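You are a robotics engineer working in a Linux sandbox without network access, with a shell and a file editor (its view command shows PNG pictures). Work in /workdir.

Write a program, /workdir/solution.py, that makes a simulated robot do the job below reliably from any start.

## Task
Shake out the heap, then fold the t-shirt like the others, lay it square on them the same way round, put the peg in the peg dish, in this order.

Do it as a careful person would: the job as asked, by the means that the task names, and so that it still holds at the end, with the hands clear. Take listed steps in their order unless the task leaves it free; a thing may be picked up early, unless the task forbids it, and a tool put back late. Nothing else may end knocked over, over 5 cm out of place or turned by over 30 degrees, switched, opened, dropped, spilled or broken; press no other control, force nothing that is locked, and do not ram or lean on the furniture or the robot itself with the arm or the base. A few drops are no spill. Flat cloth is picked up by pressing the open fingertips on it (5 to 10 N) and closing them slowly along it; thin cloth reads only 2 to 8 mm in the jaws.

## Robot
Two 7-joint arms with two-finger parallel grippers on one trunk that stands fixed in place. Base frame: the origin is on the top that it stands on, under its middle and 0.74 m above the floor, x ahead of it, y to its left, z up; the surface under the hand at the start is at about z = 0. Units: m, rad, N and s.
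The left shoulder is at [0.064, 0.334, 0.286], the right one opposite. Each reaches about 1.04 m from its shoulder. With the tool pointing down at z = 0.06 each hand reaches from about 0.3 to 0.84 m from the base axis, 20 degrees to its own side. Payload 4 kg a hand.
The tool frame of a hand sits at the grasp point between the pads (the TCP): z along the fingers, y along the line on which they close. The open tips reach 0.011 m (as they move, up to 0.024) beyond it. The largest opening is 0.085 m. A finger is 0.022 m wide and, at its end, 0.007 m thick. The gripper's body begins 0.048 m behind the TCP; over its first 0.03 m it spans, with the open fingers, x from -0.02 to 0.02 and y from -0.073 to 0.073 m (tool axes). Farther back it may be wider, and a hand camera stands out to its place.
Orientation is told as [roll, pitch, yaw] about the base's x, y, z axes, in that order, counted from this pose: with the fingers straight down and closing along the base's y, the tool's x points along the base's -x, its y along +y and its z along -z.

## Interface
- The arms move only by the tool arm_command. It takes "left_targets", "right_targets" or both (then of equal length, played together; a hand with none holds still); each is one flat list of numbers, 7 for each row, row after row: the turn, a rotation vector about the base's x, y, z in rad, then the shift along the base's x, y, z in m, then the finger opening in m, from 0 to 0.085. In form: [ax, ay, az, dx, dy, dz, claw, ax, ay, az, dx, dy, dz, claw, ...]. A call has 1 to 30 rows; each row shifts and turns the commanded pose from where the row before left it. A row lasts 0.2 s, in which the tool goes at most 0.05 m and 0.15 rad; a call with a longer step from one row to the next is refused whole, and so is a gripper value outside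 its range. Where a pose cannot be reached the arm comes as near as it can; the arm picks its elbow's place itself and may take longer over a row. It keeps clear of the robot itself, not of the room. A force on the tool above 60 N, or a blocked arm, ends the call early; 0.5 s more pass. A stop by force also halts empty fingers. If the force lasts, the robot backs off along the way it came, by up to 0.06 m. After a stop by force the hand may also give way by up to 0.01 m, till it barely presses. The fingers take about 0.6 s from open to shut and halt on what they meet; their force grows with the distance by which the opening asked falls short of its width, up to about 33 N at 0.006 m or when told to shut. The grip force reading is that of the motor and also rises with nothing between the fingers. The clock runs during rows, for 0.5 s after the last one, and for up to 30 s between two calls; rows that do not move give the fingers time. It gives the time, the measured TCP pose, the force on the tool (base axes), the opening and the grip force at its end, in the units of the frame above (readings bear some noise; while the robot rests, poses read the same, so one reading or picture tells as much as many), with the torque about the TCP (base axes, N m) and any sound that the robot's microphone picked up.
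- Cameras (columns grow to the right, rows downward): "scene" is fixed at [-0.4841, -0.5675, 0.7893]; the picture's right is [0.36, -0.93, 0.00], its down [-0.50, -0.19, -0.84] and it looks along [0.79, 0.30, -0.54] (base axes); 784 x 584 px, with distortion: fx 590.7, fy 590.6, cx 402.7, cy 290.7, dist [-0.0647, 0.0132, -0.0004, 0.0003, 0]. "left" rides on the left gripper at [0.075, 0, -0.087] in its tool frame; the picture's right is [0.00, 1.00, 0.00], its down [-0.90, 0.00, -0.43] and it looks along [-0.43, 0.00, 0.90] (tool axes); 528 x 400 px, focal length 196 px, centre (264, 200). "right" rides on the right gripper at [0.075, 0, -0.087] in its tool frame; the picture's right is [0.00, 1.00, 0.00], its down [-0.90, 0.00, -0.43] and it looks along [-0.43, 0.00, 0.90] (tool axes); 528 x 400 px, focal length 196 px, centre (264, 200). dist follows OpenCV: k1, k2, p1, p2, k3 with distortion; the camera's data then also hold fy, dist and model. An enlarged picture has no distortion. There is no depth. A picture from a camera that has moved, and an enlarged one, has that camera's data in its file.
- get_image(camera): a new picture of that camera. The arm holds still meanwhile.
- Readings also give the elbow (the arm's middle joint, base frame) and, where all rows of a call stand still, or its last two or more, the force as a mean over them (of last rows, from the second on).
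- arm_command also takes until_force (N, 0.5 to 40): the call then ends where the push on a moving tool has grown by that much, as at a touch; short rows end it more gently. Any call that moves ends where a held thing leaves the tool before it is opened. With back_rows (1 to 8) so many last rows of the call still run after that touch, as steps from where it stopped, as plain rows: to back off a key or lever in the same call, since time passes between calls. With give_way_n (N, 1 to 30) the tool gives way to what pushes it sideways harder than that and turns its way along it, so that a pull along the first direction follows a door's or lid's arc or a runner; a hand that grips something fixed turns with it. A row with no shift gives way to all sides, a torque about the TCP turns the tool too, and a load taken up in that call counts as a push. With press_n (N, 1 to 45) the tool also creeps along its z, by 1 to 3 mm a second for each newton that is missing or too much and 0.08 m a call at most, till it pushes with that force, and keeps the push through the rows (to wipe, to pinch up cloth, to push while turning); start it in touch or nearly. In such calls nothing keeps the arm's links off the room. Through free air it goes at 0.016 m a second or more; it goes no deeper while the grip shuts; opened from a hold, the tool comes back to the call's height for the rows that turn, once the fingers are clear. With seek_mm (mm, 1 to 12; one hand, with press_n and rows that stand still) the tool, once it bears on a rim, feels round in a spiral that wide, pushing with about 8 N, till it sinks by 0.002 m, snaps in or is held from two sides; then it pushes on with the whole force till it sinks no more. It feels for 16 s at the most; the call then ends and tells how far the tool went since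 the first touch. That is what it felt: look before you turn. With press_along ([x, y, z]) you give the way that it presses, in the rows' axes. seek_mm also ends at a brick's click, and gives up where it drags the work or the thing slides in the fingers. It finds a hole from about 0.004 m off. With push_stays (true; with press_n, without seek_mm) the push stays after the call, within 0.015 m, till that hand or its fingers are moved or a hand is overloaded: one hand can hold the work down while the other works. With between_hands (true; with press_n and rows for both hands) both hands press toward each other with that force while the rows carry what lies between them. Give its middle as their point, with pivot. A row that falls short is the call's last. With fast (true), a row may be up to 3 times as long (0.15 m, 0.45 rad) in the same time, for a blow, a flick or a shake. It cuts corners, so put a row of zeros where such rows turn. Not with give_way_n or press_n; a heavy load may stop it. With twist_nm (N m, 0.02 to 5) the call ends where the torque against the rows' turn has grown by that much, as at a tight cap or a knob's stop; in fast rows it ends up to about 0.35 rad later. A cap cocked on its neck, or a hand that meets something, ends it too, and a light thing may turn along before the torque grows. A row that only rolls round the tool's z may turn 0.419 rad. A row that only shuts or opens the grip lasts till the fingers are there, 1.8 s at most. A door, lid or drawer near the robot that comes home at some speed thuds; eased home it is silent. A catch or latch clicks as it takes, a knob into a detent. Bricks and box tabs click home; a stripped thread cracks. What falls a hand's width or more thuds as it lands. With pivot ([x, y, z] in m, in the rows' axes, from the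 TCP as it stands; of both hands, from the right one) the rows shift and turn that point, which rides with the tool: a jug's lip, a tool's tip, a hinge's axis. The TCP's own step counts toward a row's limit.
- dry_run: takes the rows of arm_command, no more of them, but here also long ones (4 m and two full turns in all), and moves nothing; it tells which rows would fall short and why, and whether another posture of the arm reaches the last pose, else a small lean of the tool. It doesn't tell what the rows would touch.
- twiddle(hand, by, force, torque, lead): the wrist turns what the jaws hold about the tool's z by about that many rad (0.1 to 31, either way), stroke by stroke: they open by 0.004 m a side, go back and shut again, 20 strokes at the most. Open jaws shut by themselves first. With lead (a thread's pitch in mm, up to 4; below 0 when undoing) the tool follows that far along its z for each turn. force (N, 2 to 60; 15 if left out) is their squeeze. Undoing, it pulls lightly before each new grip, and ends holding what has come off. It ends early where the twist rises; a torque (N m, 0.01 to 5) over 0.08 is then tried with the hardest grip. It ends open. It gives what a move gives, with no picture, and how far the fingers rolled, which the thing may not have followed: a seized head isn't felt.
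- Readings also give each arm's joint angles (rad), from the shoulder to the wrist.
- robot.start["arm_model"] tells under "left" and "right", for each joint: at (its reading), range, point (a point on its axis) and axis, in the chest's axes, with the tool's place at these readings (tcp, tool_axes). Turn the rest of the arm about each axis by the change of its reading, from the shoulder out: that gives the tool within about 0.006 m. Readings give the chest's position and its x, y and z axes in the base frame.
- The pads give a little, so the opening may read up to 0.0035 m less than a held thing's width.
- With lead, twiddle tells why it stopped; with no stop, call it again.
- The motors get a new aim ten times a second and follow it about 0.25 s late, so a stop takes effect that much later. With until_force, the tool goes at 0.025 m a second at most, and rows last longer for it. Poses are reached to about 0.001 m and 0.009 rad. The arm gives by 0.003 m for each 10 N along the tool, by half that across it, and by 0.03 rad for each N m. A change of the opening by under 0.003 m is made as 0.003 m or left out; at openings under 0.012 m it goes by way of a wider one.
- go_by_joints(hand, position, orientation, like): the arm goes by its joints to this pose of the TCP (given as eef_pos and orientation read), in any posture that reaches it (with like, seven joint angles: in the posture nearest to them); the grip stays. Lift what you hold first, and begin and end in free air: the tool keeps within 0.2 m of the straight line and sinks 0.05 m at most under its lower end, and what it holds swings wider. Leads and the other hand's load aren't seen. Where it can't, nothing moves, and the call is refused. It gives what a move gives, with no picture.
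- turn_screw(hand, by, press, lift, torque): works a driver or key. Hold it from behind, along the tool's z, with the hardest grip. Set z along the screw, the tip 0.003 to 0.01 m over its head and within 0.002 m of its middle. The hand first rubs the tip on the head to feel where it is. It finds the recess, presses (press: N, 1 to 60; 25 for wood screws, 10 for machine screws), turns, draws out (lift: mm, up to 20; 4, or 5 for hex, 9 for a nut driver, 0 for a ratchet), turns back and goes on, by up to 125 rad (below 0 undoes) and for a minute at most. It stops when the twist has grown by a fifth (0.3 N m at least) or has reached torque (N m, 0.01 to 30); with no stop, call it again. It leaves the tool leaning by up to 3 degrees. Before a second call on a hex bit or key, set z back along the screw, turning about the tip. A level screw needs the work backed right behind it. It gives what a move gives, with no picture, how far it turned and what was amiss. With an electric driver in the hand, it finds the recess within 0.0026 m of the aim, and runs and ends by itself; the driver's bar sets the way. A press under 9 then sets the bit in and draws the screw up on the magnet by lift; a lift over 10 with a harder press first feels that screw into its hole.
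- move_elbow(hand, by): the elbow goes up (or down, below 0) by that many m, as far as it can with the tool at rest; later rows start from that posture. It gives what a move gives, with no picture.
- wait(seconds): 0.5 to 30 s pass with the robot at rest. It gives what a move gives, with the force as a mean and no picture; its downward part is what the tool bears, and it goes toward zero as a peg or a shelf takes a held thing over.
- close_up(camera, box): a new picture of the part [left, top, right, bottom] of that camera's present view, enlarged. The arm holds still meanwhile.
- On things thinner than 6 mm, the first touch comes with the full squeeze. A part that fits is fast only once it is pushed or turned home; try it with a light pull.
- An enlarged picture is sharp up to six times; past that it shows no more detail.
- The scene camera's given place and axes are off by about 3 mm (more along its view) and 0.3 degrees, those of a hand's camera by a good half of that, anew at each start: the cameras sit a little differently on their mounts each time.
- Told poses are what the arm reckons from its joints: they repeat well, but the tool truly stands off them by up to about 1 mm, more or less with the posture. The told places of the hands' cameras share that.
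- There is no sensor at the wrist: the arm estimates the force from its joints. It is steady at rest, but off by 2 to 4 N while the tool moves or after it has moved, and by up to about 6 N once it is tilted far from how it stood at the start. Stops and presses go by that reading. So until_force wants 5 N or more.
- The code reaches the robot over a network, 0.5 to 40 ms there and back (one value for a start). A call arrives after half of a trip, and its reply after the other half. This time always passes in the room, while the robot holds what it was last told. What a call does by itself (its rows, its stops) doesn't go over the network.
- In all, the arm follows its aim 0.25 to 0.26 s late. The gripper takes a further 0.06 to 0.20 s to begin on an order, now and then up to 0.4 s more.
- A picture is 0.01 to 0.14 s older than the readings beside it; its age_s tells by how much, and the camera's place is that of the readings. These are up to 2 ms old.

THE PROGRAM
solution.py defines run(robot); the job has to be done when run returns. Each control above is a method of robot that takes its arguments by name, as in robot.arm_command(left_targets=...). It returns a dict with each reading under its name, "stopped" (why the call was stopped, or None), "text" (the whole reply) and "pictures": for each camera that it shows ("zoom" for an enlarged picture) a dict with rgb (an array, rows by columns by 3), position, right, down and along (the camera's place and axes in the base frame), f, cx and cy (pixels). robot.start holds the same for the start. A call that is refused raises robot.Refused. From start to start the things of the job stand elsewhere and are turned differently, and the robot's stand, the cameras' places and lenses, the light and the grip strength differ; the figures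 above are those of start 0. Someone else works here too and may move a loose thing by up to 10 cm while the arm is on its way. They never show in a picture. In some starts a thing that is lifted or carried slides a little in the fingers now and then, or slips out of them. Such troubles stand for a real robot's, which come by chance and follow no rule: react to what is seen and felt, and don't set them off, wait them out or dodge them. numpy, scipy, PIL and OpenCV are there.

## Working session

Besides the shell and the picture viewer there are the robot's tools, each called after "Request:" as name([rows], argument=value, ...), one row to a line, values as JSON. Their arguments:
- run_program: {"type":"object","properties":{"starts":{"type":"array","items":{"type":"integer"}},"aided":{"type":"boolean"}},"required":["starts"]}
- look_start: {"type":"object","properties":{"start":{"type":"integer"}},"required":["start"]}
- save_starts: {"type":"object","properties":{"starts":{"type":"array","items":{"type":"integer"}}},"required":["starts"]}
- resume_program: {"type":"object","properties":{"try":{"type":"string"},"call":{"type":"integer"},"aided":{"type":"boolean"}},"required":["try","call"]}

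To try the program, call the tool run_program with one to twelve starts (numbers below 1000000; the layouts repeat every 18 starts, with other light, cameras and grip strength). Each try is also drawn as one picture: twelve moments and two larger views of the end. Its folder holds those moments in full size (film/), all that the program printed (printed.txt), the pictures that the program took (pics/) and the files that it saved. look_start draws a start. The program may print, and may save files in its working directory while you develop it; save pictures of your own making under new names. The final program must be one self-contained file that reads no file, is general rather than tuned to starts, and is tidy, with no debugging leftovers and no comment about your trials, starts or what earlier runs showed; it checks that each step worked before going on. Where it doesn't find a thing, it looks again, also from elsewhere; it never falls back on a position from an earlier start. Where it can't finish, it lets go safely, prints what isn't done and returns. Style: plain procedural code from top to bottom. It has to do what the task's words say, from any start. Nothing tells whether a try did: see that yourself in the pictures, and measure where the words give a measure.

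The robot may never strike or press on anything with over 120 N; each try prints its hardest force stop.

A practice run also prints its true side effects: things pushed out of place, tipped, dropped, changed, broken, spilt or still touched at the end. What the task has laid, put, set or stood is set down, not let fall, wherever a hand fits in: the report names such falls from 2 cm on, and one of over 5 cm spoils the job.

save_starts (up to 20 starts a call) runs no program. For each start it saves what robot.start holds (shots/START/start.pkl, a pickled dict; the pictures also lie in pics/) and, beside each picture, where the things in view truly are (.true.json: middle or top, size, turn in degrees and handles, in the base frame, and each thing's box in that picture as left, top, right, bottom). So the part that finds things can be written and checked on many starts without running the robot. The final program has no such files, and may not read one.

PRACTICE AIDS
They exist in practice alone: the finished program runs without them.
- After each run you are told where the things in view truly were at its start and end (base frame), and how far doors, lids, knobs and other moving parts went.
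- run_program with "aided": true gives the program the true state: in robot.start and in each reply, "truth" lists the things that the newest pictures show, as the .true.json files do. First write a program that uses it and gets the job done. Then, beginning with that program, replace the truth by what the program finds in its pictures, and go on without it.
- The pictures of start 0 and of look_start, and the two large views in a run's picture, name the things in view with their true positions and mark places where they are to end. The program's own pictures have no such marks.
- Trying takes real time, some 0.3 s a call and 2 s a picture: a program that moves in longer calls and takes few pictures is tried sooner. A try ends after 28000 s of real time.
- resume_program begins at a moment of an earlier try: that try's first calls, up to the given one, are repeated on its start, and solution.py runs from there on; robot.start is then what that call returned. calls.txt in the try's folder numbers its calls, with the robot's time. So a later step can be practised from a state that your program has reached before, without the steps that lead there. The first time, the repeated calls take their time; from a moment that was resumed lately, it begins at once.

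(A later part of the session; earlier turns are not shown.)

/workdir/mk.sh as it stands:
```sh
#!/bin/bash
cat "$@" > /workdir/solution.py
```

Request:
run_program(starts=[6], aided=true)

```text
start 6: the program ran to its end; ended at 21 s after 14 calls; force stops 0; side effects: work shirt is still touched; picture: runs/003_start6/film.png
truly, at the start (base frame, m): blue work t-shirt middle [0.181, -0.065, 0.041], its own corners (two of the hem, then the upper outer ends) [[0.276, -0.053, 0.009], [0.173, -0.087, 0.001], [0.268, 0.042, 0.008], [0.256, -0.129, 0.001]], the middle of its top edge [0.076, -0.031, 0.004], 12% lying open; peg middle [0.458, -0.476, 0.009], turned 65.0 degrees; peg dish top [0.519, -0.608, 0.004], turned -118.0 degrees; peg dish middle [0.519, -0.608, 0.015], turned -118.0 degrees; folded work t-shirt middle [0.167, -0.575, 0.033], turned -92.0 degrees; folded work t-shirt middle [0.182, -0.576, 0.013], turned -94.0 degrees; shirt tray middle [0.173, -0.574, 0.013], turned -93.0 degrees
truly, at the end (base frame, m): blue work t-shirt middle [0.306, -0.198, 0.319], its own corners (two of the hem, then the upper outer ends) [[0.401, -0.187, 0.16], [0.292, -0.112, 0.096], [0.239, -0.19, 0.115], [0.375, -0.25, 0.246]], the middle of its top edge [0.302, -0.243, 0.273], 9% lying open; peg middle [0.458, -0.476, 0.009], turned 65.0 degrees; peg dish top [0.519, -0.608, 0.004], turned -118.0 degrees
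1, 0.0806] [0.002, -0.003, 0.002] F=[-1.6, 1.0, 1.3] w=0.0049 f=28.2
[109s t=20.0] lift stop=None 
     l [0.2545, 0.0957, 0.5424] [-0.002, -0.003, 0.002] F=[1.1, -1.1, -0.6] w=0.0851 f=0.0 
     r [0.2996, -0.2004, 0.4989] [0.002, -0.003, 0.002] F=[-0.1, -0.3, -2.2] w=0.0049 f=28.0
[111s] pic 5 scene None
     T {'centre': [0.294, -0.198, 0.285], 'corners': [[0.2, -0.135, 0.166], [0.27, -0.295, 0.266], [0.411, -0.253, 0.306], [0.375, -0.133, 0.142]], 'top_z': 0.503, 'own_corners': [[0.387, -0.195, 0.122], [0.283, -0.113, 0.062], [0.223, -0.195, 0.083], [0.359, -0.257, 0.21]], 'lies_open': 0.09, 'neck': [0.288, -0.243, 0.24]}
[116s t=20.7] lift stop=None 
     l [0.2545, 0.0958, 0.5425] [-0.002, -0.002, 0.002] F=[1.2, -1.1, -0.5] w=0.0851 f=0.1 
     r [0.3063, -0.2006, 0.5343] [0.0, -0.079, -0.002] F=[-1.3, -1.0, -1.0] w=0.0049 f=27.8
[117s] pic 6 scene None
     T {'centre': [0.306, -0.198, 0.319], 'corners': [[0.196, -0.241, 0.227], [0.422, -0.255, 0.345], [0.38, -0.126, 0.179], [0.212, -0.124, 0.218]], 'top_z': 0.539, 'own_corners': [[0.4, -0.186, 0.16], [0.29, -0.112, 0.096], [0.235, -0.189, 0.116], [0.376, -0.252, 0.246]], 'lies_open': 0.09, 'neck': [0.302, -0.243, 0.274]}
[118s] pic 7 left None
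     T {'centre': [0.306, -0.198, 0.319], 'corners': [[0.198, -0.241, 0.226], [0.422, -0.255, 0.345], [0.382, -0.127, 0.18], [0.214, -0.124, 0.218]], 'top_z': 0.539, 'own_corners': [[0.401, -0.187, 0.16], [0.292, -0.112, 0.096], [0.239, -0.19, 0.115], [0.375, -0.25, 0.246]], 'lies_open': 0.09, 'neck': [0.302, -0.243, 0.273]}
t: 20.7
left_eef_pos: [0.2545, 0.0958, 0.5425]
left_orientation: [-0.002, -0.002, 0.002]
left_wrist_force: [1.2, -1.1, -0.5]
left_ft_torque: [0.19, 0.11, -0.12]
left_grip_width: 0.0851
left_finger_force: 0.1
left_joint angles: [0.918, 0.059, 0.049, 1.028, -0.002, 2.053, 2.271]
left_elbow: [0.079, 0.313, 0.7058]
right_eef_pos: [0.3063, -0.2006, 0.5343]
right_orientation: [0.0, -0.079, -0.002]
right_wrist_force: [-1.3, -1.0, -1.0]
right_ft_torque: [0.17, -0.03, -0.18]
right_grip_width: 0.0049
right_finger_force: 27.8
right_joint angles: [-1.326, -0.358, -1.066, 1.157, -0.377, 2.053, -3.061]
right_elbow: [0.0149, -0.184, 0.6778]
right hand out of reach, approached as far as the arm can: row 1 (row 1: joint 6, 7 at its end (1 is at the shoulder); short by 0.008 m and 0.017 rad)
right joints allow a turn about the tool's z of: [0.0, -6.283]
chest position: [-0.0001, -0.0, 0.2858]
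chest axes: [[1.0, 0.0, 0.0], [0.0, 1.0, 0.0], [0.0, 0.0, 1.0]]
```

```bash
cd /workdir; ls -R runs/003_start6 | head -80; cat runs/003_start6/printed.txt runs/003_start6/calls.txt
```

```text
runs/003_start6:
calls.txt
film
film.png
p01__left.pkl
p02__right.pkl
p03__left.pkl
p04__right.pkl
p05__scene.pkl
p06__scene.pkl
p07__left.pkl
pics
printed.txt
solution.py

runs/003_start6/film:
00_0s.png
01_0s.png
02_6s.png
03_6s.png
04_17s.png
05_17s.png
06_20s.png
07_20s.png
08_21s.png
09_21s.png
10_21s.png
11_21s.png

runs/003_start6/pics:
000_left.json
000_left.png
000_right.json
000_right.png
000_scene.json
000_scene.png
002_left.json
002_left.png
003_right.json
003_right.png
005_left.json
005_left.png
006_right.json
006_right.png
013_scene.json
013_scene.png
015_scene.json
015_scene.png
016_left.json
016_left.png
/workdir/runs/003_start6 ['.link', 'solution.py', 'printed.txt', 'pics'] ['Refused', 'start']
[{'name': 'blue work t-shirt', 'centre': [0.181, -0.065, 0.041], 'corners': [[0.079, 0.005, 0.009], [0.116, -0.149, 0.06], [0.28, -0.129, 0.008], [0.257, 0.064, 0.009]], 'top_z': 0.132, 'own_corners': [[0.276, -0.053, 0.009], [0.173, -0.087, 0.001], [0.268, 0.042, 0.008], [0.256, -0.129, 0.001]], 'lies_open': 0.12, 'neck': [0.076, -0.031, 0.004]}, {'name': 'peg', 'centre': [0.458, -0.476, 0.009], 'size': [0.014, 0.08, 0.018], 'yaw': 65.0, 'tilt': 0, 'foot_top_z': [0.0, 0.018]}, {'name': 'peg dish', 'top': [0.519, -0.608, 0.004], 'size': [0.119, 0.099], 'yaw': -118.0}, {'name': 'peg dish', 'centre': [0.519, -0.608, 0.015], 'size': [0.125, 0.105, 0.03], 'yaw': -118.0, 'tilt': 0, 'foot_top_z': [0.0, 0.03]}, {'name': 'folded work t-shirt', 'centre': [0.167, -0.575, 0.033], 'size': [0.286, 0.372, 0.02], 'yaw': -92.0, 'tilt': 0, 'foot_top_z': [0.024, 0.043]}, {'name': 'folded work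 t-shirt', 'centre': [0.182, -0.576, 0.013], 'size': [0.286, 0.372, 0.02], 'yaw': -94.0, 'tilt': 0, 'foot_top_z': [0.0, 0.026]}, {'name': 'shirt tray', 'centre': [0.173, -0.574, 0.013], 'size': [0.335, 0.4, 0.026], 'yaw': -93.0, 'tilt': 0, 'foot_top_z': [0.0, 0.026]}]
[3s t=3.2] look stop=None 
     l [0.2537, 0.0945, 0.5426] [-0.003, -0.003, 0.002] F=[1.4, -0.4, -0.9] w=0.0851 f=0.0 
     r [0.2643, -0.2721, 0.5289] [-0.002, -0.002, 0.002] F=[-1.4, 0.0, -0.5] w=0.0851 f=0.0
t: 3.2
left_eef_pos: [0.2537, 0.0945, 0.5426]
left_orientation: [-0.003, -0.003, 0.002]
left_wrist_force: [1.4, -0.4, -0.9]
left_ft_torque: [0.09, 0.05, -0.05]
left_grip_width: 0.0851
left_finger_force: 0.0
left_joint angles: [0.922, 0.058, 0.047, 1.028, -0.002, 2.049, 2.265]
left_elbow: [0.0791, 0.3131, 0.7061]
left hand out of reach, approached as far as the arm can: row 10 (row 10: joint 6 at its end (1 is at the shoulder); short by 0.01 m and 0.0 rad)
right_eef_pos: [0.2643, -0.2721, 0.5289]
right_orientation: [-0.002, -0.002, 0.002]
right_wrist_force: [-1.4, 0.0, -0.5]
right_ft_torque: [0.07, -0.1, -0.12]
right_grip_width: 0.0851
right_finger_force: 0.0
right_joint angles: [-0.843, -0.241, -0.698, 1.269, -0.173, 2.053, -3.061]
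right_elbow: [-0.0151, -0.2569, 0.6929]
right hand out of reach, approached as far as the arm can: row 10 (row 10: joint 6, 7 at its end (1 is at the shoulder); short by 0.034 m and 0.0 rad)
left joints allow a turn about the tool's z of: [0.698, -5.236]
right joints allow a turn about the tool's z of: [0.0, -6.283]
chest position: [-0.0001, -0.0, 0.2858]
chest axes: [[1.0, 0.0, 0.0], [0.0, 1.0, 0.0], [0.0, 0.0, 1.0]]
dict_keys(['stopped', 'text', 't', 'left_eef_pos', 'left_orientation', 'left_wrist_force', 'left_ft_torque', 'left_grip_width', 'left_finger_force', 'left_joint angles', 'left_elbow', 'left hand out of reach, approached as far as the arm can', 'right_eef_pos', 'right_orientation', 'right_wrist_force', 'right_ft_torque', 'right_grip_width', 'right_finger_force', 'right_joint angles', 'right_elbow', 'right hand out of reach, approached as far as the arm can', "left joints allow a turn about the tool's z of", "right joints allow a turn about the tool's z of", 'chest position', 'chest axes', 'truth', 'pictures']) dict_keys([])
[4s] pic 1 left None
     T {'centre': [0.181, -0.065, 0.041], 'corners': [[0.079, 0.005, 0.009], [0.116, -0.149, 0.06], [0.28, -0.129, 0.008], [0.257, 0.064, 0.009]], 'top_z': 0.132, 'own_corners': [[0.276, -0.053, 0.009], [0.173, -0.087, 0.001], [0.268, 0.042, 0.008], [0.256, -0.129, 0.001]], 'lies_open': 0.12, 'neck': [0.076, -0.031, 0.004]}
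[5s] pic 2 right None
     T {'centre': [0.181, -0.065, 0.041], 'corners': [[0.079, 0.005, 0.009], [0.116, -0.149, 0.06], [0.28, -0.129, 0.008], [0.257, 0.064, 0.009]], 'top_z': 0.132, 'own_corners': [[0.276, -0.053, 0.009], [0.173, -0.087, 0.001], [0.268, 0.042, 0.008], [0.256, -0.129, 0.001]], 'lies_open': 0.12, 'neck': [0.076, -0.031, 0.004]}
[5s t=3.9] over stop=None 
     l [0.2546, 0.0957, 0.5425] [-0.002, -0.002, 0.002] F=[1.2, -1.1, -0.5] w=0.0851 f=0.0 
     r [0.2588, -0.2521, 0.4962] [-0.002, 0.002, 0.002] F=[-0.3, -0.7, 1.2] w=0.0851 f=0.1
[6s] pic 3 left None
     T {'centre': [0.181, -0.065, 0.041], 'corners': [[0.079, 0.005, 0.009], [0.116, -0.149, 0.06], [0.28, -0.129, 0.008], [0.257, 0.064, 0.009]], 'top_z': 0.132, 'own_corners': [[0.276, -0.053, 0.009], [0.173, -0.087, 0.001], [0.268, 0.042, 0.008], [0.256, -0.129, 0.001]], 'lies_open': 0.12, 'neck': [0.076, -0.031, 0.004]}
[7s] pic 4 right None
     T {'centre': [0.181, -0.065, 0.041], 'corners': [[0.079, 0.005, 0.009], [0.116, -0.149, 0.06], [0.28, -0.129, 0.008], [0.257, 0.064, 0.009]], 'top_z': 0.132, 'own_corners': [[0.276, -0.053, 0.009], [0.173, -0.087, 0.001], [0.268, 0.042, 0.008], [0.256, -0.129, 0.001]], 'lies_open': 0.12, 'neck': [0.076, -0.031, 0.004]}
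[8s t=6.4] over stop=None 
     l [0.2544, 0.0958, 0.5426] [-0.002, -0.003, 0.002] F=[1.1, -1.1, -0.5] w=0.0851 f=0.0 
     r [0.1902, -0.1359, 0.1596] [-0.002, -0.004, 0.002] F=[-1.4, -0.4, -0.8] w=0.0851 f=0.0
[28s t=10.1] down stop=None 
     l [0.2545, 0.0958, 0.5425] [-0.002, -0.003, 0.002] F=[1.2, -1.1, -0.6] w=0.0851 f=0.1 
     r [0.1894, -0.1354, 0.0801] [0.0, -0.004, 0.0] F=[-0.9, 0.7, 2.2] w=0.0851 f=0.0
[87s t=17.4] close stop=None 
     l [0.2545, 0.0958, 0.5425] [-0.002, -0.002, 0.002] F=[1.2, -1.0, -0.5] w=0.0851 f=0.1 
     r [0.1896, -0.1351, 0.0806] [0.002, -0.003, 0.002] F=[-1.6, 1.0, 1.3] w=0.0049 f=28.2
[109s t=20.0] lift stop=None 
     l [0.2545, 0.0957, 0.5424] [-0.002, -0.003, 0.002] F=[1.1, -1.1, -0.6] w=0.0851 f=0.0 
     r [0.2996, -0.2004, 0.4989] [0.002, -0.003, 0.002] F=[-0.1, -0.3, -2.2] w=0.0049 f=28.0
[111s] pic 5 scene None
     T {'centre': [0.294, -0.198, 0.285], 'corners': [[0.2, -0.135, 0.166], [0.27, -0.295, 0.266], [0.411, -0.253, 0.306], [0.375, -0.133, 0.142]], 'top_z': 0.503, 'own_corners': [[0.387, -0.195, 0.122], [0.283, -0.113, 0.062], [0.223, -0.195, 0.083], [0.359, -0.257, 0.21]], 'lies_open': 0.09, 'neck': [0.288, -0.243, 0.24]}
[116s t=20.7] lift stop=None 
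     l [0.2545, 0.0958, 0.5425] [-0.002, -0.002, 0.002] F=[1.2, -1.1, -0.5] w=0.0851 f=0.1 
     r [0.3063, -0.2006, 0.5343] [0.0, -0.079, -0.002] F=[-1.3, -1.0, -1.0] w=0.0049 f=27.8
[117s] pic 6 scene None
     T {'centre': [0.306, -0.198, 0.319], 'corners': [[0.196, -0.241, 0.227], [0.422, -0.255, 0.345], [0.38, -0.126, 0.179], [0.212, -0.124, 0.218]], 'top_z': 0.539, 'own_corners': [[0.4, -0.186, 0.16], [0.29, -0.112, 0.096], [0.235, -0.189, 0.116], [0.376, -0.252, 0.246]], 'lies_open': 0.09, 'neck': [0.302, -0.243, 0.274]}
[118s] pic 7 left None
     T {'centre': [0.306, -0.198, 0.319], 'corners': [[0.198, -0.241, 0.226], [0.422, -0.255, 0.345], [0.382, -0.127, 0.18], [0.214, -0.124, 0.218]], 'top_z': 0.539, 'own_corners': [[0.401, -0.187, 0.16], [0.292, -0.112, 0.096], [0.239, -0.19, 0.115], [0.375, -0.25, 0.246]], 'lies_open': 0.09, 'neck': [0.302, -0.243, 0.273]}
t: 20.7
left_eef_pos: [0.2545, 0.0958, 0.5425]
left_orientation: [-0.002, -0.002, 0.002]
left_wrist_force: [1.2, -1.1, -0.5]
left_ft_torque: [0.19, 0.11, -0.12]
left_grip_width: 0.0851
left_finger_force: 0.1
left_joint angles: [0.918, 0.059, 0.049, 1.028, -0.002, 2.053, 2.271]
left_elbow: [0.079, 0.313, 0.7058]
right_eef_pos: [0.3063, -0.2006, 0.5343]
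right_orientation: [0.0, -0.079, -0.002]
right_wrist_force: [-1.3, -1.0, -1.0]
right_ft_torque: [0.17, -0.03, -0.18]
right_grip_width: 0.0049
right_finger_force: 27.8
right_joint angles: [-1.326, -0.358, -1.066, 1.157, -0.377, 2.053, -3.061]
right_elbow: [0.0149, -0.184, 0.6778]
right hand out of reach, approached as far as the arm can: row 1 (row 1: joint 6, 7 at its end (1 is at the shoulder); short by 0.008 m and 0.017 rad)
right joints allow a turn about the tool's z of: [0.0, -6.283]
chest position: [-0.0001, -0.0, 0.2858]
chest axes: [[1.0, 0.0, 0.0], [0.0, 1.0, 0.0], [0.0, 0.0, 1.0]]
1 3.2 s arm_command
2 3.2 s get_image
3 3.2 s get_image
4 3.9 s arm_command
5 3.9 s get_image
6 4.0 s get_image
7 6.4 s arm_command
8 10.1 s arm_command
9 17.4 s arm_command
10 20.0 s arm_command
11 20.0 s get_image
12 20.7 s arm_command
13 20.7 s get_image
14 20.8 s get_image
```

View /workdir/runs/003_start6/film.png

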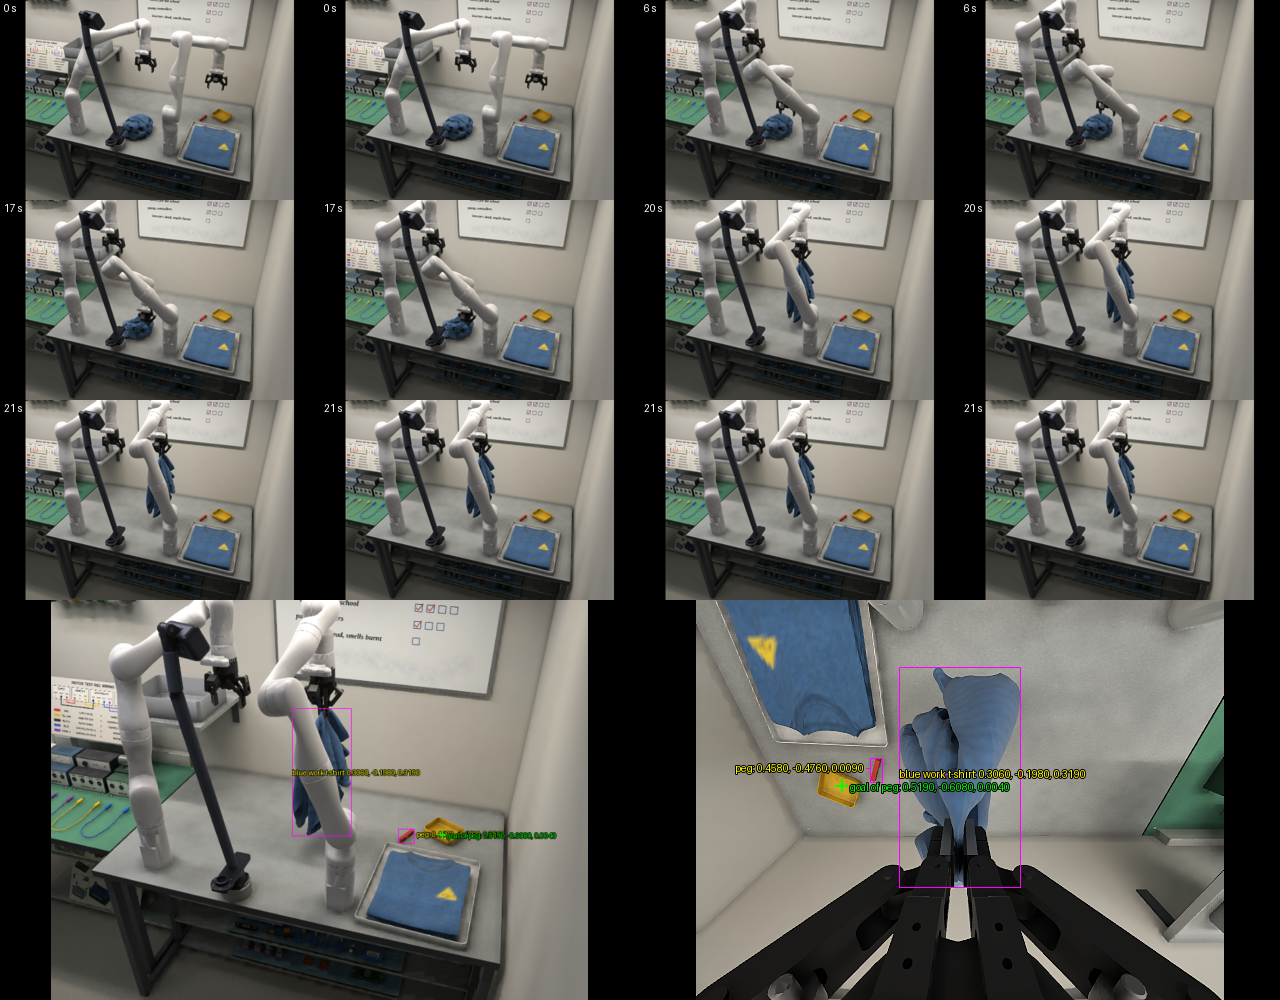

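```bash
cd /workdir; cat > dev/util.py <<'EOF'
import pickle, numpy as np, cv2, json, glob, os
from PIL import Image
def load(f):
    if f.endswith('.pkl'): return pickle.load(open(f,'rb'))
    d=json.load(open(f[:-4]+'.json')); d={k:(np.array(v) if isinstance(v,list) else v) for k,v in d.items()}
    d['rgb']=np.array(Image.open(f).convert('RGB')); return d
def proj(p,P):
    d=np.asarray(P,float)-p['position']; z=d@p['along']; x=d@p['right']/z; y=d@p['down']/z
    if 'dist' in p:
        k1,k2,p1,p2,k3=p['dist']; r=x*x+y*y; s=1+k1*r+k2*r*r+k3*r**3
        x,y=x*s+2*p1*x*y+p2*(r+2*x*x),y*s+p1*(r+2*y*y)+2*p2*x*y
    u=p['f']*x+p['cx']; v=p.get('fy',p['f'])*y+p['cy']
    return np.where(z>0,u,-1e4),np.where(z>0,v,-1e4)
def ray(p,u,v):
    x=(u-p['cx'])/p['f']; y=(v-p['cy'])/p.get('fy',p['f'])
    if 'dist' in p:
        x,y=cv2.undistortPoints(np.array([[[x,y]]],float),np.eye(3),np.array(p['dist'],float))[0,0]
    return p['along']+x*p['right']+y*p['down']
def onz(p,u,v,z=0):
    r=ray(p,u,v); return p['position']+r*(z-p['position'][2])/r[2]
def tri(obs):
    A=np.zeros((3,3));b=np.zeros(3)
    for p,u,v in obs:
        r=ray(p,u,v);r/=np.linalg.norm(r);M=np.eye(3)-np.outer(r,r);A+=M;b+=M@p['position']
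    return np.linalg.solve(A,b)
def top(p,z=0,x=(-0.25,0.8),y=(-0.95,0.6),res=0.002,grid=True):
    X,Y=np.meshgrid(np.arange(x[1],x[0],-res),np.arange(y[1],y[0],-res),indexing='ij')
    u,v=proj(p,np.stack([X,Y,np.full_like(X,z)],-1))
    im=cv2.remap(p['rgb'],(u-0.5).astype('f4'),(v-0.5).astype('f4'),cv2.INTER_LINEAR)
    if grid:
        for gx in np.arange(np.ceil(x[0]*10)/10,x[1],0.1):
            r=int(round((x[1]-gx)/res)); im[r:r+1,::3]=(255,255,0); cv2.putText(im,f'{gx:.1f}',(0,r),0,0.35,(255,0,0))
        for gy in np.arange(np.ceil(y[0]*10)/10,y[1],0.1):
            c=int(round((y[1]-gy)/res)); im[::3,c:c+1]=(255,255,0); cv2.putText(im,f'{gy:.1f}',(c,10),0,0.35,(255,0,0))
    return im
def sheet(ims,cols,name,w=None,labels=None):
    ims=[np.array(Image.open(i).convert('RGB')) if isinstance(i,str) else i for i in ims]
    if w: ims=[cv2.resize(i,(w,int(i.shape[0]*w/i.shape[1])),interpolation=cv2.INTER_AREA) for i in ims]
    W=max(i.shape[1] for i in ims);H=max(i.shape[0] for i in ims)
    out=np.zeros((H*((len(ims)+cols-1)//cols),W*cols,3),'u1')
    for k,i in enumerate(ims):
        out[k//cols*H:k//cols*H+i.shape[0],k%cols*W:k%cols*W+i.shape[1]]=i
        if labels: cv2.putText(out,str(labels[k]),(k%cols*W+4,k//cols*H+16),0,0.5,(255,255,0),1)
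    Image.fromarray(out).save(name)
EOF
cd dev; python3 -c "
from util import *
sheet([top(load('../shots/6/pics/000_scene.png')),top(load('../shots/12/pics/000_scene.png')),top(load('../runs/003_start6/p01__left.pkl')),top(load('../runs/003_start6/p02__right.pkl'))],2,'../v/m.png')
"
```

```text
(no output)
```

View /workdir/v/m.png

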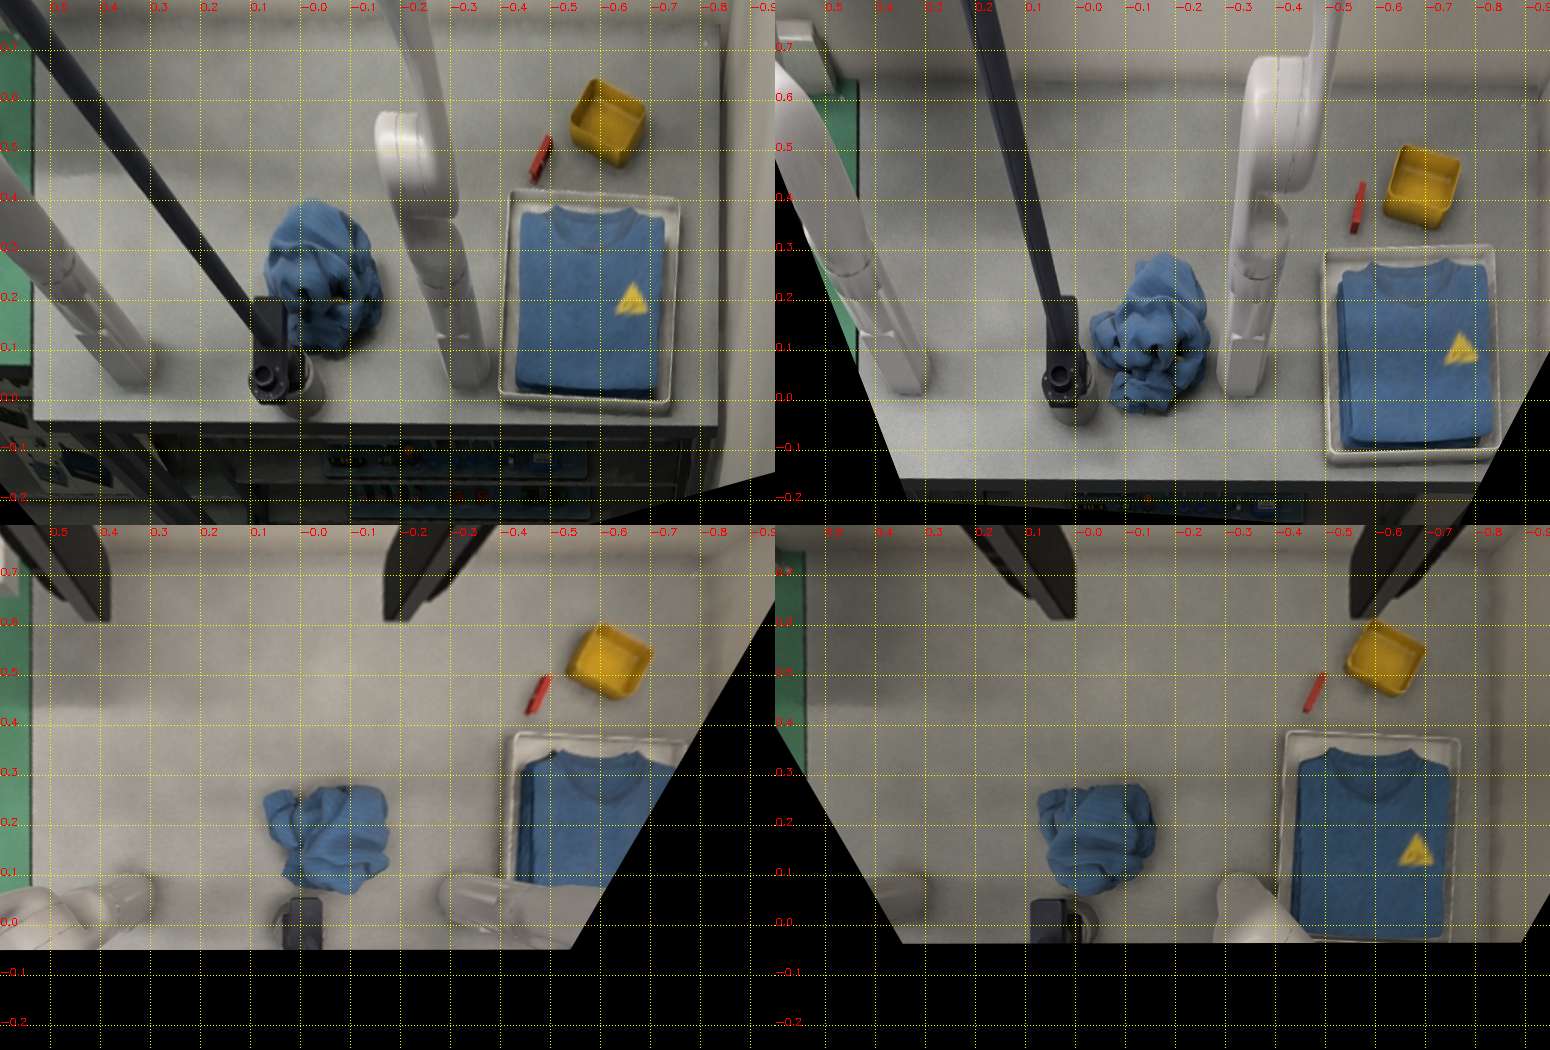

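```bash
cd /workdir/dev; cat > kin.py <<'EOF'
import pickle, numpy as np
from scipy.spatial.transform import Rotation as Rot
np.set_printoptions(precision=3, suppress=True, linewidth=200)
st=pickle.load(open('/workdir/shots/0/start.pkl','rb')); AM=st['arm_model']; CH=np.array([0,0,0.286])
R0=np.diag([-1.,1,-1])
def rod(a,t):
    K=np.array([[0,-a[2],a[1]],[a[2],0,-a[0]],[-a[1],a[0],0]]); return np.eye(3)+np.sin(t)*K+(1-np.cos(t))*K@K
def fk(h,q):
    m=AM[h]; R=np.eye(3); t=np.zeros(3); P=[];A=[]
    for i in range(7):
        a=np.array(m['axis'][i]);a/=np.linalg.norm(a);p=np.array(m['point'][i])
        P.append(R@p+t+CH);A.append(R@a)
        Ri=rod(a,q[i]-m['at'][i]); t=t+R@(p-Ri@p); R=R@Ri
    return R@np.array(m['tcp'])+t+CH, R@np.array(m['tool_axes']).T, np.array(P), np.array(A)
def ik(h,p,T,q0,it=100):
    q=np.array(q0,float); lo,hi=np.array(AM[h]['range']).T
    for k in range(it):
        t,R,P,A=fk(h,q); e=np.r_[p-t,0.3*Rot.from_matrix(T@R.T).as_rotvec()]
        if np.linalg.norm(e)<5e-4: break
        J=np.r_[np.cross(A,t-P).T,0.3*A.T]
        free=np.ones(7)
        for _ in range(3):
            Jf=J*free; dq=Jf.T@np.linalg.solve(Jf@Jf.T+1e-4*np.eye(6),e)
            bad=((q<=lo+1e-6)&(dq<0))|((q>=hi-1e-6)&(dq>0))
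            if not bad.any(): break
            free[bad]=0
        q=np.clip(q+dq*min(1,0.3/np.abs(dq).max()),lo,hi)
    return q,np.linalg.norm(e)
if __name__=='__main__':
    for h in AM:
        print(fk(h,np.zeros(7)))
    print(fk('right',[-1.326, -0.358, -1.066, 1.157, -0.377, 2.053, -3.061]))
EOF
python3 kin.py
```

```text
(array([0.06 , 0.329, 1.331]), array([[-1.,  0., -0.],
       [-0., -1., -0.],
       [-0., -0.,  1.]]), array([[0.06 , 0.33 , 0.158],
       [0.06 , 0.335, 0.286],
       [0.06 , 0.342, 0.496],
       [0.06 , 0.335, 0.707],
       [0.06 , 0.329, 0.915],
       [0.06 , 0.329, 1.021],
       [0.06 , 0.329, 1.189]]), array([[ 0.,  0., -1.],
       [-0.,  1.,  0.],
       [-0., -0.,  1.],
       [-0.,  1.,  0.],
       [-0., -0.,  1.],
       [-0.,  1.,  0.],
       [-0., -0.,  1.]]))
(array([ 0.06 , -0.329,  1.331]), array([[-1., -0., -0.],
       [ 0., -1., -0.],
       [-0., -0.,  1.]]), array([[ 0.06 , -0.33 ,  0.158],
       [ 0.06 , -0.335,  0.286],
       [ 0.06 , -0.342,  0.496],
       [ 0.06 , -0.335,  0.707],
       [ 0.06 , -0.329,  0.915],
       [ 0.06 , -0.329,  1.021],
       [ 0.06 , -0.329,  1.189]]), array([[ 0.,  0.,  1.],
       [ 0.,  1.,  0.],
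       [-0.,  0., -1.],
       [ 0.,  1.,  0.],
       [ 0.,  0., -1.],
       [ 0.,  1.,  0.],
       [ 0.,  0., -1.]]))
(array([ 0.306, -0.201,  0.535]), array([[-0.997,  0.001,  0.079],
       [ 0.001,  1.   , -0.001],
       [-0.079, -0.001, -0.997]]), array([[ 0.06 , -0.33 ,  0.158],
       [ 0.055, -0.331,  0.286],
       [ 0.031, -0.261,  0.483],
       [ 0.015, -0.184,  0.678],
       [ 0.192, -0.193,  0.787],
       [ 0.282, -0.2  ,  0.843],
       [ 0.295, -0.2  ,  0.676]]), array([[ 0.   ,  0.   ,  1.   ],
       [ 0.97 ,  0.242,  0.   ],
       [ 0.085, -0.34 , -0.937],
       [ 0.271,  0.913, -0.307],
       [-0.844,  0.072, -0.532],
       [ 0.081,  0.997,  0.005],
       [-0.079,  0.001,  0.997]]))
```

```bash
cd /workdir; cat > dev/base.py <<'EOF'
import time, pickle, os, re
import numpy as np, cv2
from scipy.spatial.transform import Rotation as Rot
np.set_printoptions(precision=3, suppress=True, linewidth=200)
PI = np.pi
S = {}
HANDS = ('left', 'right')
def turn_of(q): return Rot.from_rotvec([q[4], -q[3], 0]) * Rot.from_rotvec([0, 0, q[5]])
def measured(h, near):
    r = S['last']; R = Rot.from_euler('xyz', r[h + '_orientation'])
    z = R.apply([0, 0, -1]); t = np.arccos(np.clip(-z[2], -1, 1)); n = np.hypot(z[0], z[1])
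    lean = z[:2] / n * t if n > 1e-9 else np.zeros(2)
    yaw = (Rot.from_rotvec([lean[1], -lean[0], 0]).inv() * R).as_rotvec()[2]
    yaw += 2 * PI * np.round((near - yaw) / (2 * PI))
    return np.r_[r[h + '_eef_pos'], lean, yaw]
def begin(robot):
    S['robot'] = robot; S['last'] = robot.start; S['n'] = 0; S['t0'] = time.time()
    S['start'] = int(re.findall(r'start(\d+)', os.getcwd())[0]) if 'start' in os.getcwd() else -1
    for h in HANDS:
        w = robot.start[h + '_grip_width']
        S[h] = np.r_[measured(h, 2.4), w if w > 0.015 else 0]
        S[h][6] = min(S[h][6], 0.085)
def report(tag=''):
    r = S['last']
    print(f"[{time.time()-S['t0']:.0f}s t={r['t']:.1f} #{S['n']}] {tag} stop={r['stopped']}", *[f"\n     {h[0]} {S[h][:6]} F={r[h+'_wrist_force']} w={r[h+'_grip_width']} f={r[h+'_finger_force']} q={r[h+'_joint angles']}" for h in S.get('moved', HANDS)])
    for k, v in r.items():
        if k not in ('stopped', 'text', 't', 'truth', 'pictures') and not k.startswith(('left_', 'right_', 'chest')) and 'allow a turn' not in k: print('     !!', k, v)
def truth(r=None, show=True):
    r = r or S['last']
    for t in (r.get('truth') or []):
        if isinstance(t, dict) and 'lies_open' in t:
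            if show: print('     T', {k: v for k, v in t.items() if k not in ('box', 'name', 'corners')})
            S['T'] = t
            return t
def W(p=None, lean=None, yaw=None, g=None, d=None, az=None, tilt=None, roll=None, z=None):
    return dict(p=p, lean=lean, yaw=yaw, g=g, d=d, az=az, tilt=tilt, roll=roll, z=z)
def resolve(q, w):
    q = q.copy()
    if w is None: return q
    if w['p'] is not None: q[:len(w['p'])] = w['p']
    if w['z'] is not None: q[2] = w['z']
    if w['d'] is not None: q[:3] += w['d']
    if w['lean'] is not None: q[3:5] = w['lean']
    if w['az'] is not None:
        q[3:5] = np.radians(w['tilt'] or 0) * np.array([np.cos(np.radians(w['az'])), np.sin(np.radians(w['az']))]); q[5] = PI + np.radians(w['az'] + (w['roll'] or 0))
    if w['yaw'] is not None: q[5] = w['yaw']
    if w['g'] is not None: q[6] = w['g']
    return q
def L(left=None, right=None, v=None, n=1): return (left, right, v, n)
def go(*legs, v=0.045, tag='', fast=False, **kw):
    hands = [h for i, h in enumerate(HANDS) if any(l[i] is not None for l in legs)]
    q = {h: S[h].copy() for h in hands}; rows = {h: [] for h in hands}; path = {h: [] for h in hands}
    for leg in legs:
        e = {h: resolve(q[h], leg[HANDS.index(h)]) for h in hands}
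        vv = leg[2] or v; ww = min(0.42 if fast else 0.14, max(0.14, vv * 3.2))
        N = leg[3]
        for h in hands:
            d = e[h] - q[h]
            N = max(N, int(np.ceil(np.linalg.norm(d[:3]) / vv - 1e-6)), int(np.ceil(np.linalg.norm(d[3:6]) / ww - 1e-6)))
        while True:
            new = {h: [] for h in hands}
            for h in hands:
                for i in range(N):
                    a = q[h] + (e[h] - q[h]) * i / N; b = q[h] + (e[h] - q[h]) * (i + 1) / N
                    new[h].append(np.r_[(turn_of(b[3 - 3:]) * turn_of(a).inv()).as_rotvec(), b[:3] - a[:3], b[6]])
            if max(np.linalg.norm(r[:3]) for h in hands for r in new[h]) <= ww * 1.05: break
            N += 1
        for h in hands:
            rows[h] += new[h]; path[h] += [q[h] + (e[h] - q[h]) * (i + 1) / N for i in range(N)]
        q = e
    if fast: kw['fast'] = True
    n = len(rows[hands[0]])
    for i in range(0, n, 30):
        S['last'] = S['robot'].arm_command(**{h + '_targets': [float(x) for r in rows[h][i:i + 30] for x in r] for h in hands}, **kw); S['n'] += 1
        for h in hands:
            e = path[h][min(i + 29, n - 1)]
            S[h] = np.r_[measured(h, e[5]), e[6]]
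        if S['last']['stopped'] or any('out of reach' in k for k in S['last']): break
    S['moved'] = hands
    report(tag)
    return S['last']
def pic(cam, name='', box=None):
    if box is None: r = S['robot'].get_image(camera=cam); p = r['pictures'][cam]
    else: r = S['robot'].close_up(camera=cam, box=box); p = r['pictures']['zoom']
    S['n'] += 1
    print(f"[{time.time()-S['t0']:.0f}s #{S['n']}] pic {cam} {name}")
    t = truth(r)
    pickle.dump(dict(p, truth=t, poses={h: S[h].copy() for h in HANDS}), open(f"p{S['n']:03d}_{name}_{cam}.pkl", 'wb'))
    return p
def wait(s):
    S['last'] = S['robot'].wait(seconds=s); S['n'] += 1; S['moved'] = HANDS; report('wait')
def one(h, w, **kw): return L(**{h: w}, **kw)
EOF
cat > dev/e2.py <<'EOF'
def run(robot):
    begin(robot)
    T = truth(); c = np.array(T['centre'])
    var = S['start'] // 18
    go(L(W([0.30, 0.08, 0.42], yaw=2.3), W([0.3, -0.3, 0.3], yaw=3.6)), v=0.1, fast=True, tag='turn')
    go(L(W([0.22, 0.16, 0.45], az=-55, tilt=45), W([c[0] + 0.01, c[1], 0.17], yaw=4.0)), v=0.1, fast=True, tag='over')
    go(L(None, W(z=0.085)), L(None, W(d=[0, 0, 0.001], g=0)), L(None, W(d=[0, 0, 0.003]), n=4), tag='grab')
    go(L(None, W([0.33, -0.15, 0.45], az=30, tilt=20)), L(None, W([0.42, -0.15, 0.92], az=30, tilt=90)), v=0.09, fast=True, tag='lift')
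    pic('left', 'hang'); pic('scene', 'hang')
    sh = []
    for k in range(3): sh += [L(None, W(d=[0, 0, -0.14])), L(None, W(d=[0, 0, 0.14]))]
    go(*sh, v=0.145, fast=True, tag='shake')
    pic('left', 'shaken'); pic('scene', 'shaken')
    for k in range(3):
        wait(0.5); pic('left', 'rest')
    go(L(W([0.22, 0.16, 0.6], az=-55, tilt=90)), v=0.1, fast=True, tag='view')
    pic('left', 'v2')
    low = min(S['T']['own_corners'], key=lambda p: p[2]); ln = 0.92 - low[2]
    go(L(W([0.2, 0.25, 0.5], az=-40, tilt=30), W([0.42, 0.05, ln + 0.05], az=45, tilt=80)), v=0.07, fast=True, tag='over')
    go(L(None, W([0.42, -0.4, max(0.1, ln - 0.45)], az=0, tilt=20)), tag='lay')
    go(L(W([0.40, 0.0, 0.42], az=-40, tilt=15)), v=0.1, fast=True, tag='view')
    pic('left', 'laid'); pic('scene', 'laid'); pic('right', 'laid')
EOF
./mk.sh dev/base.py dev/e2.py
```

```text
(no output)
```

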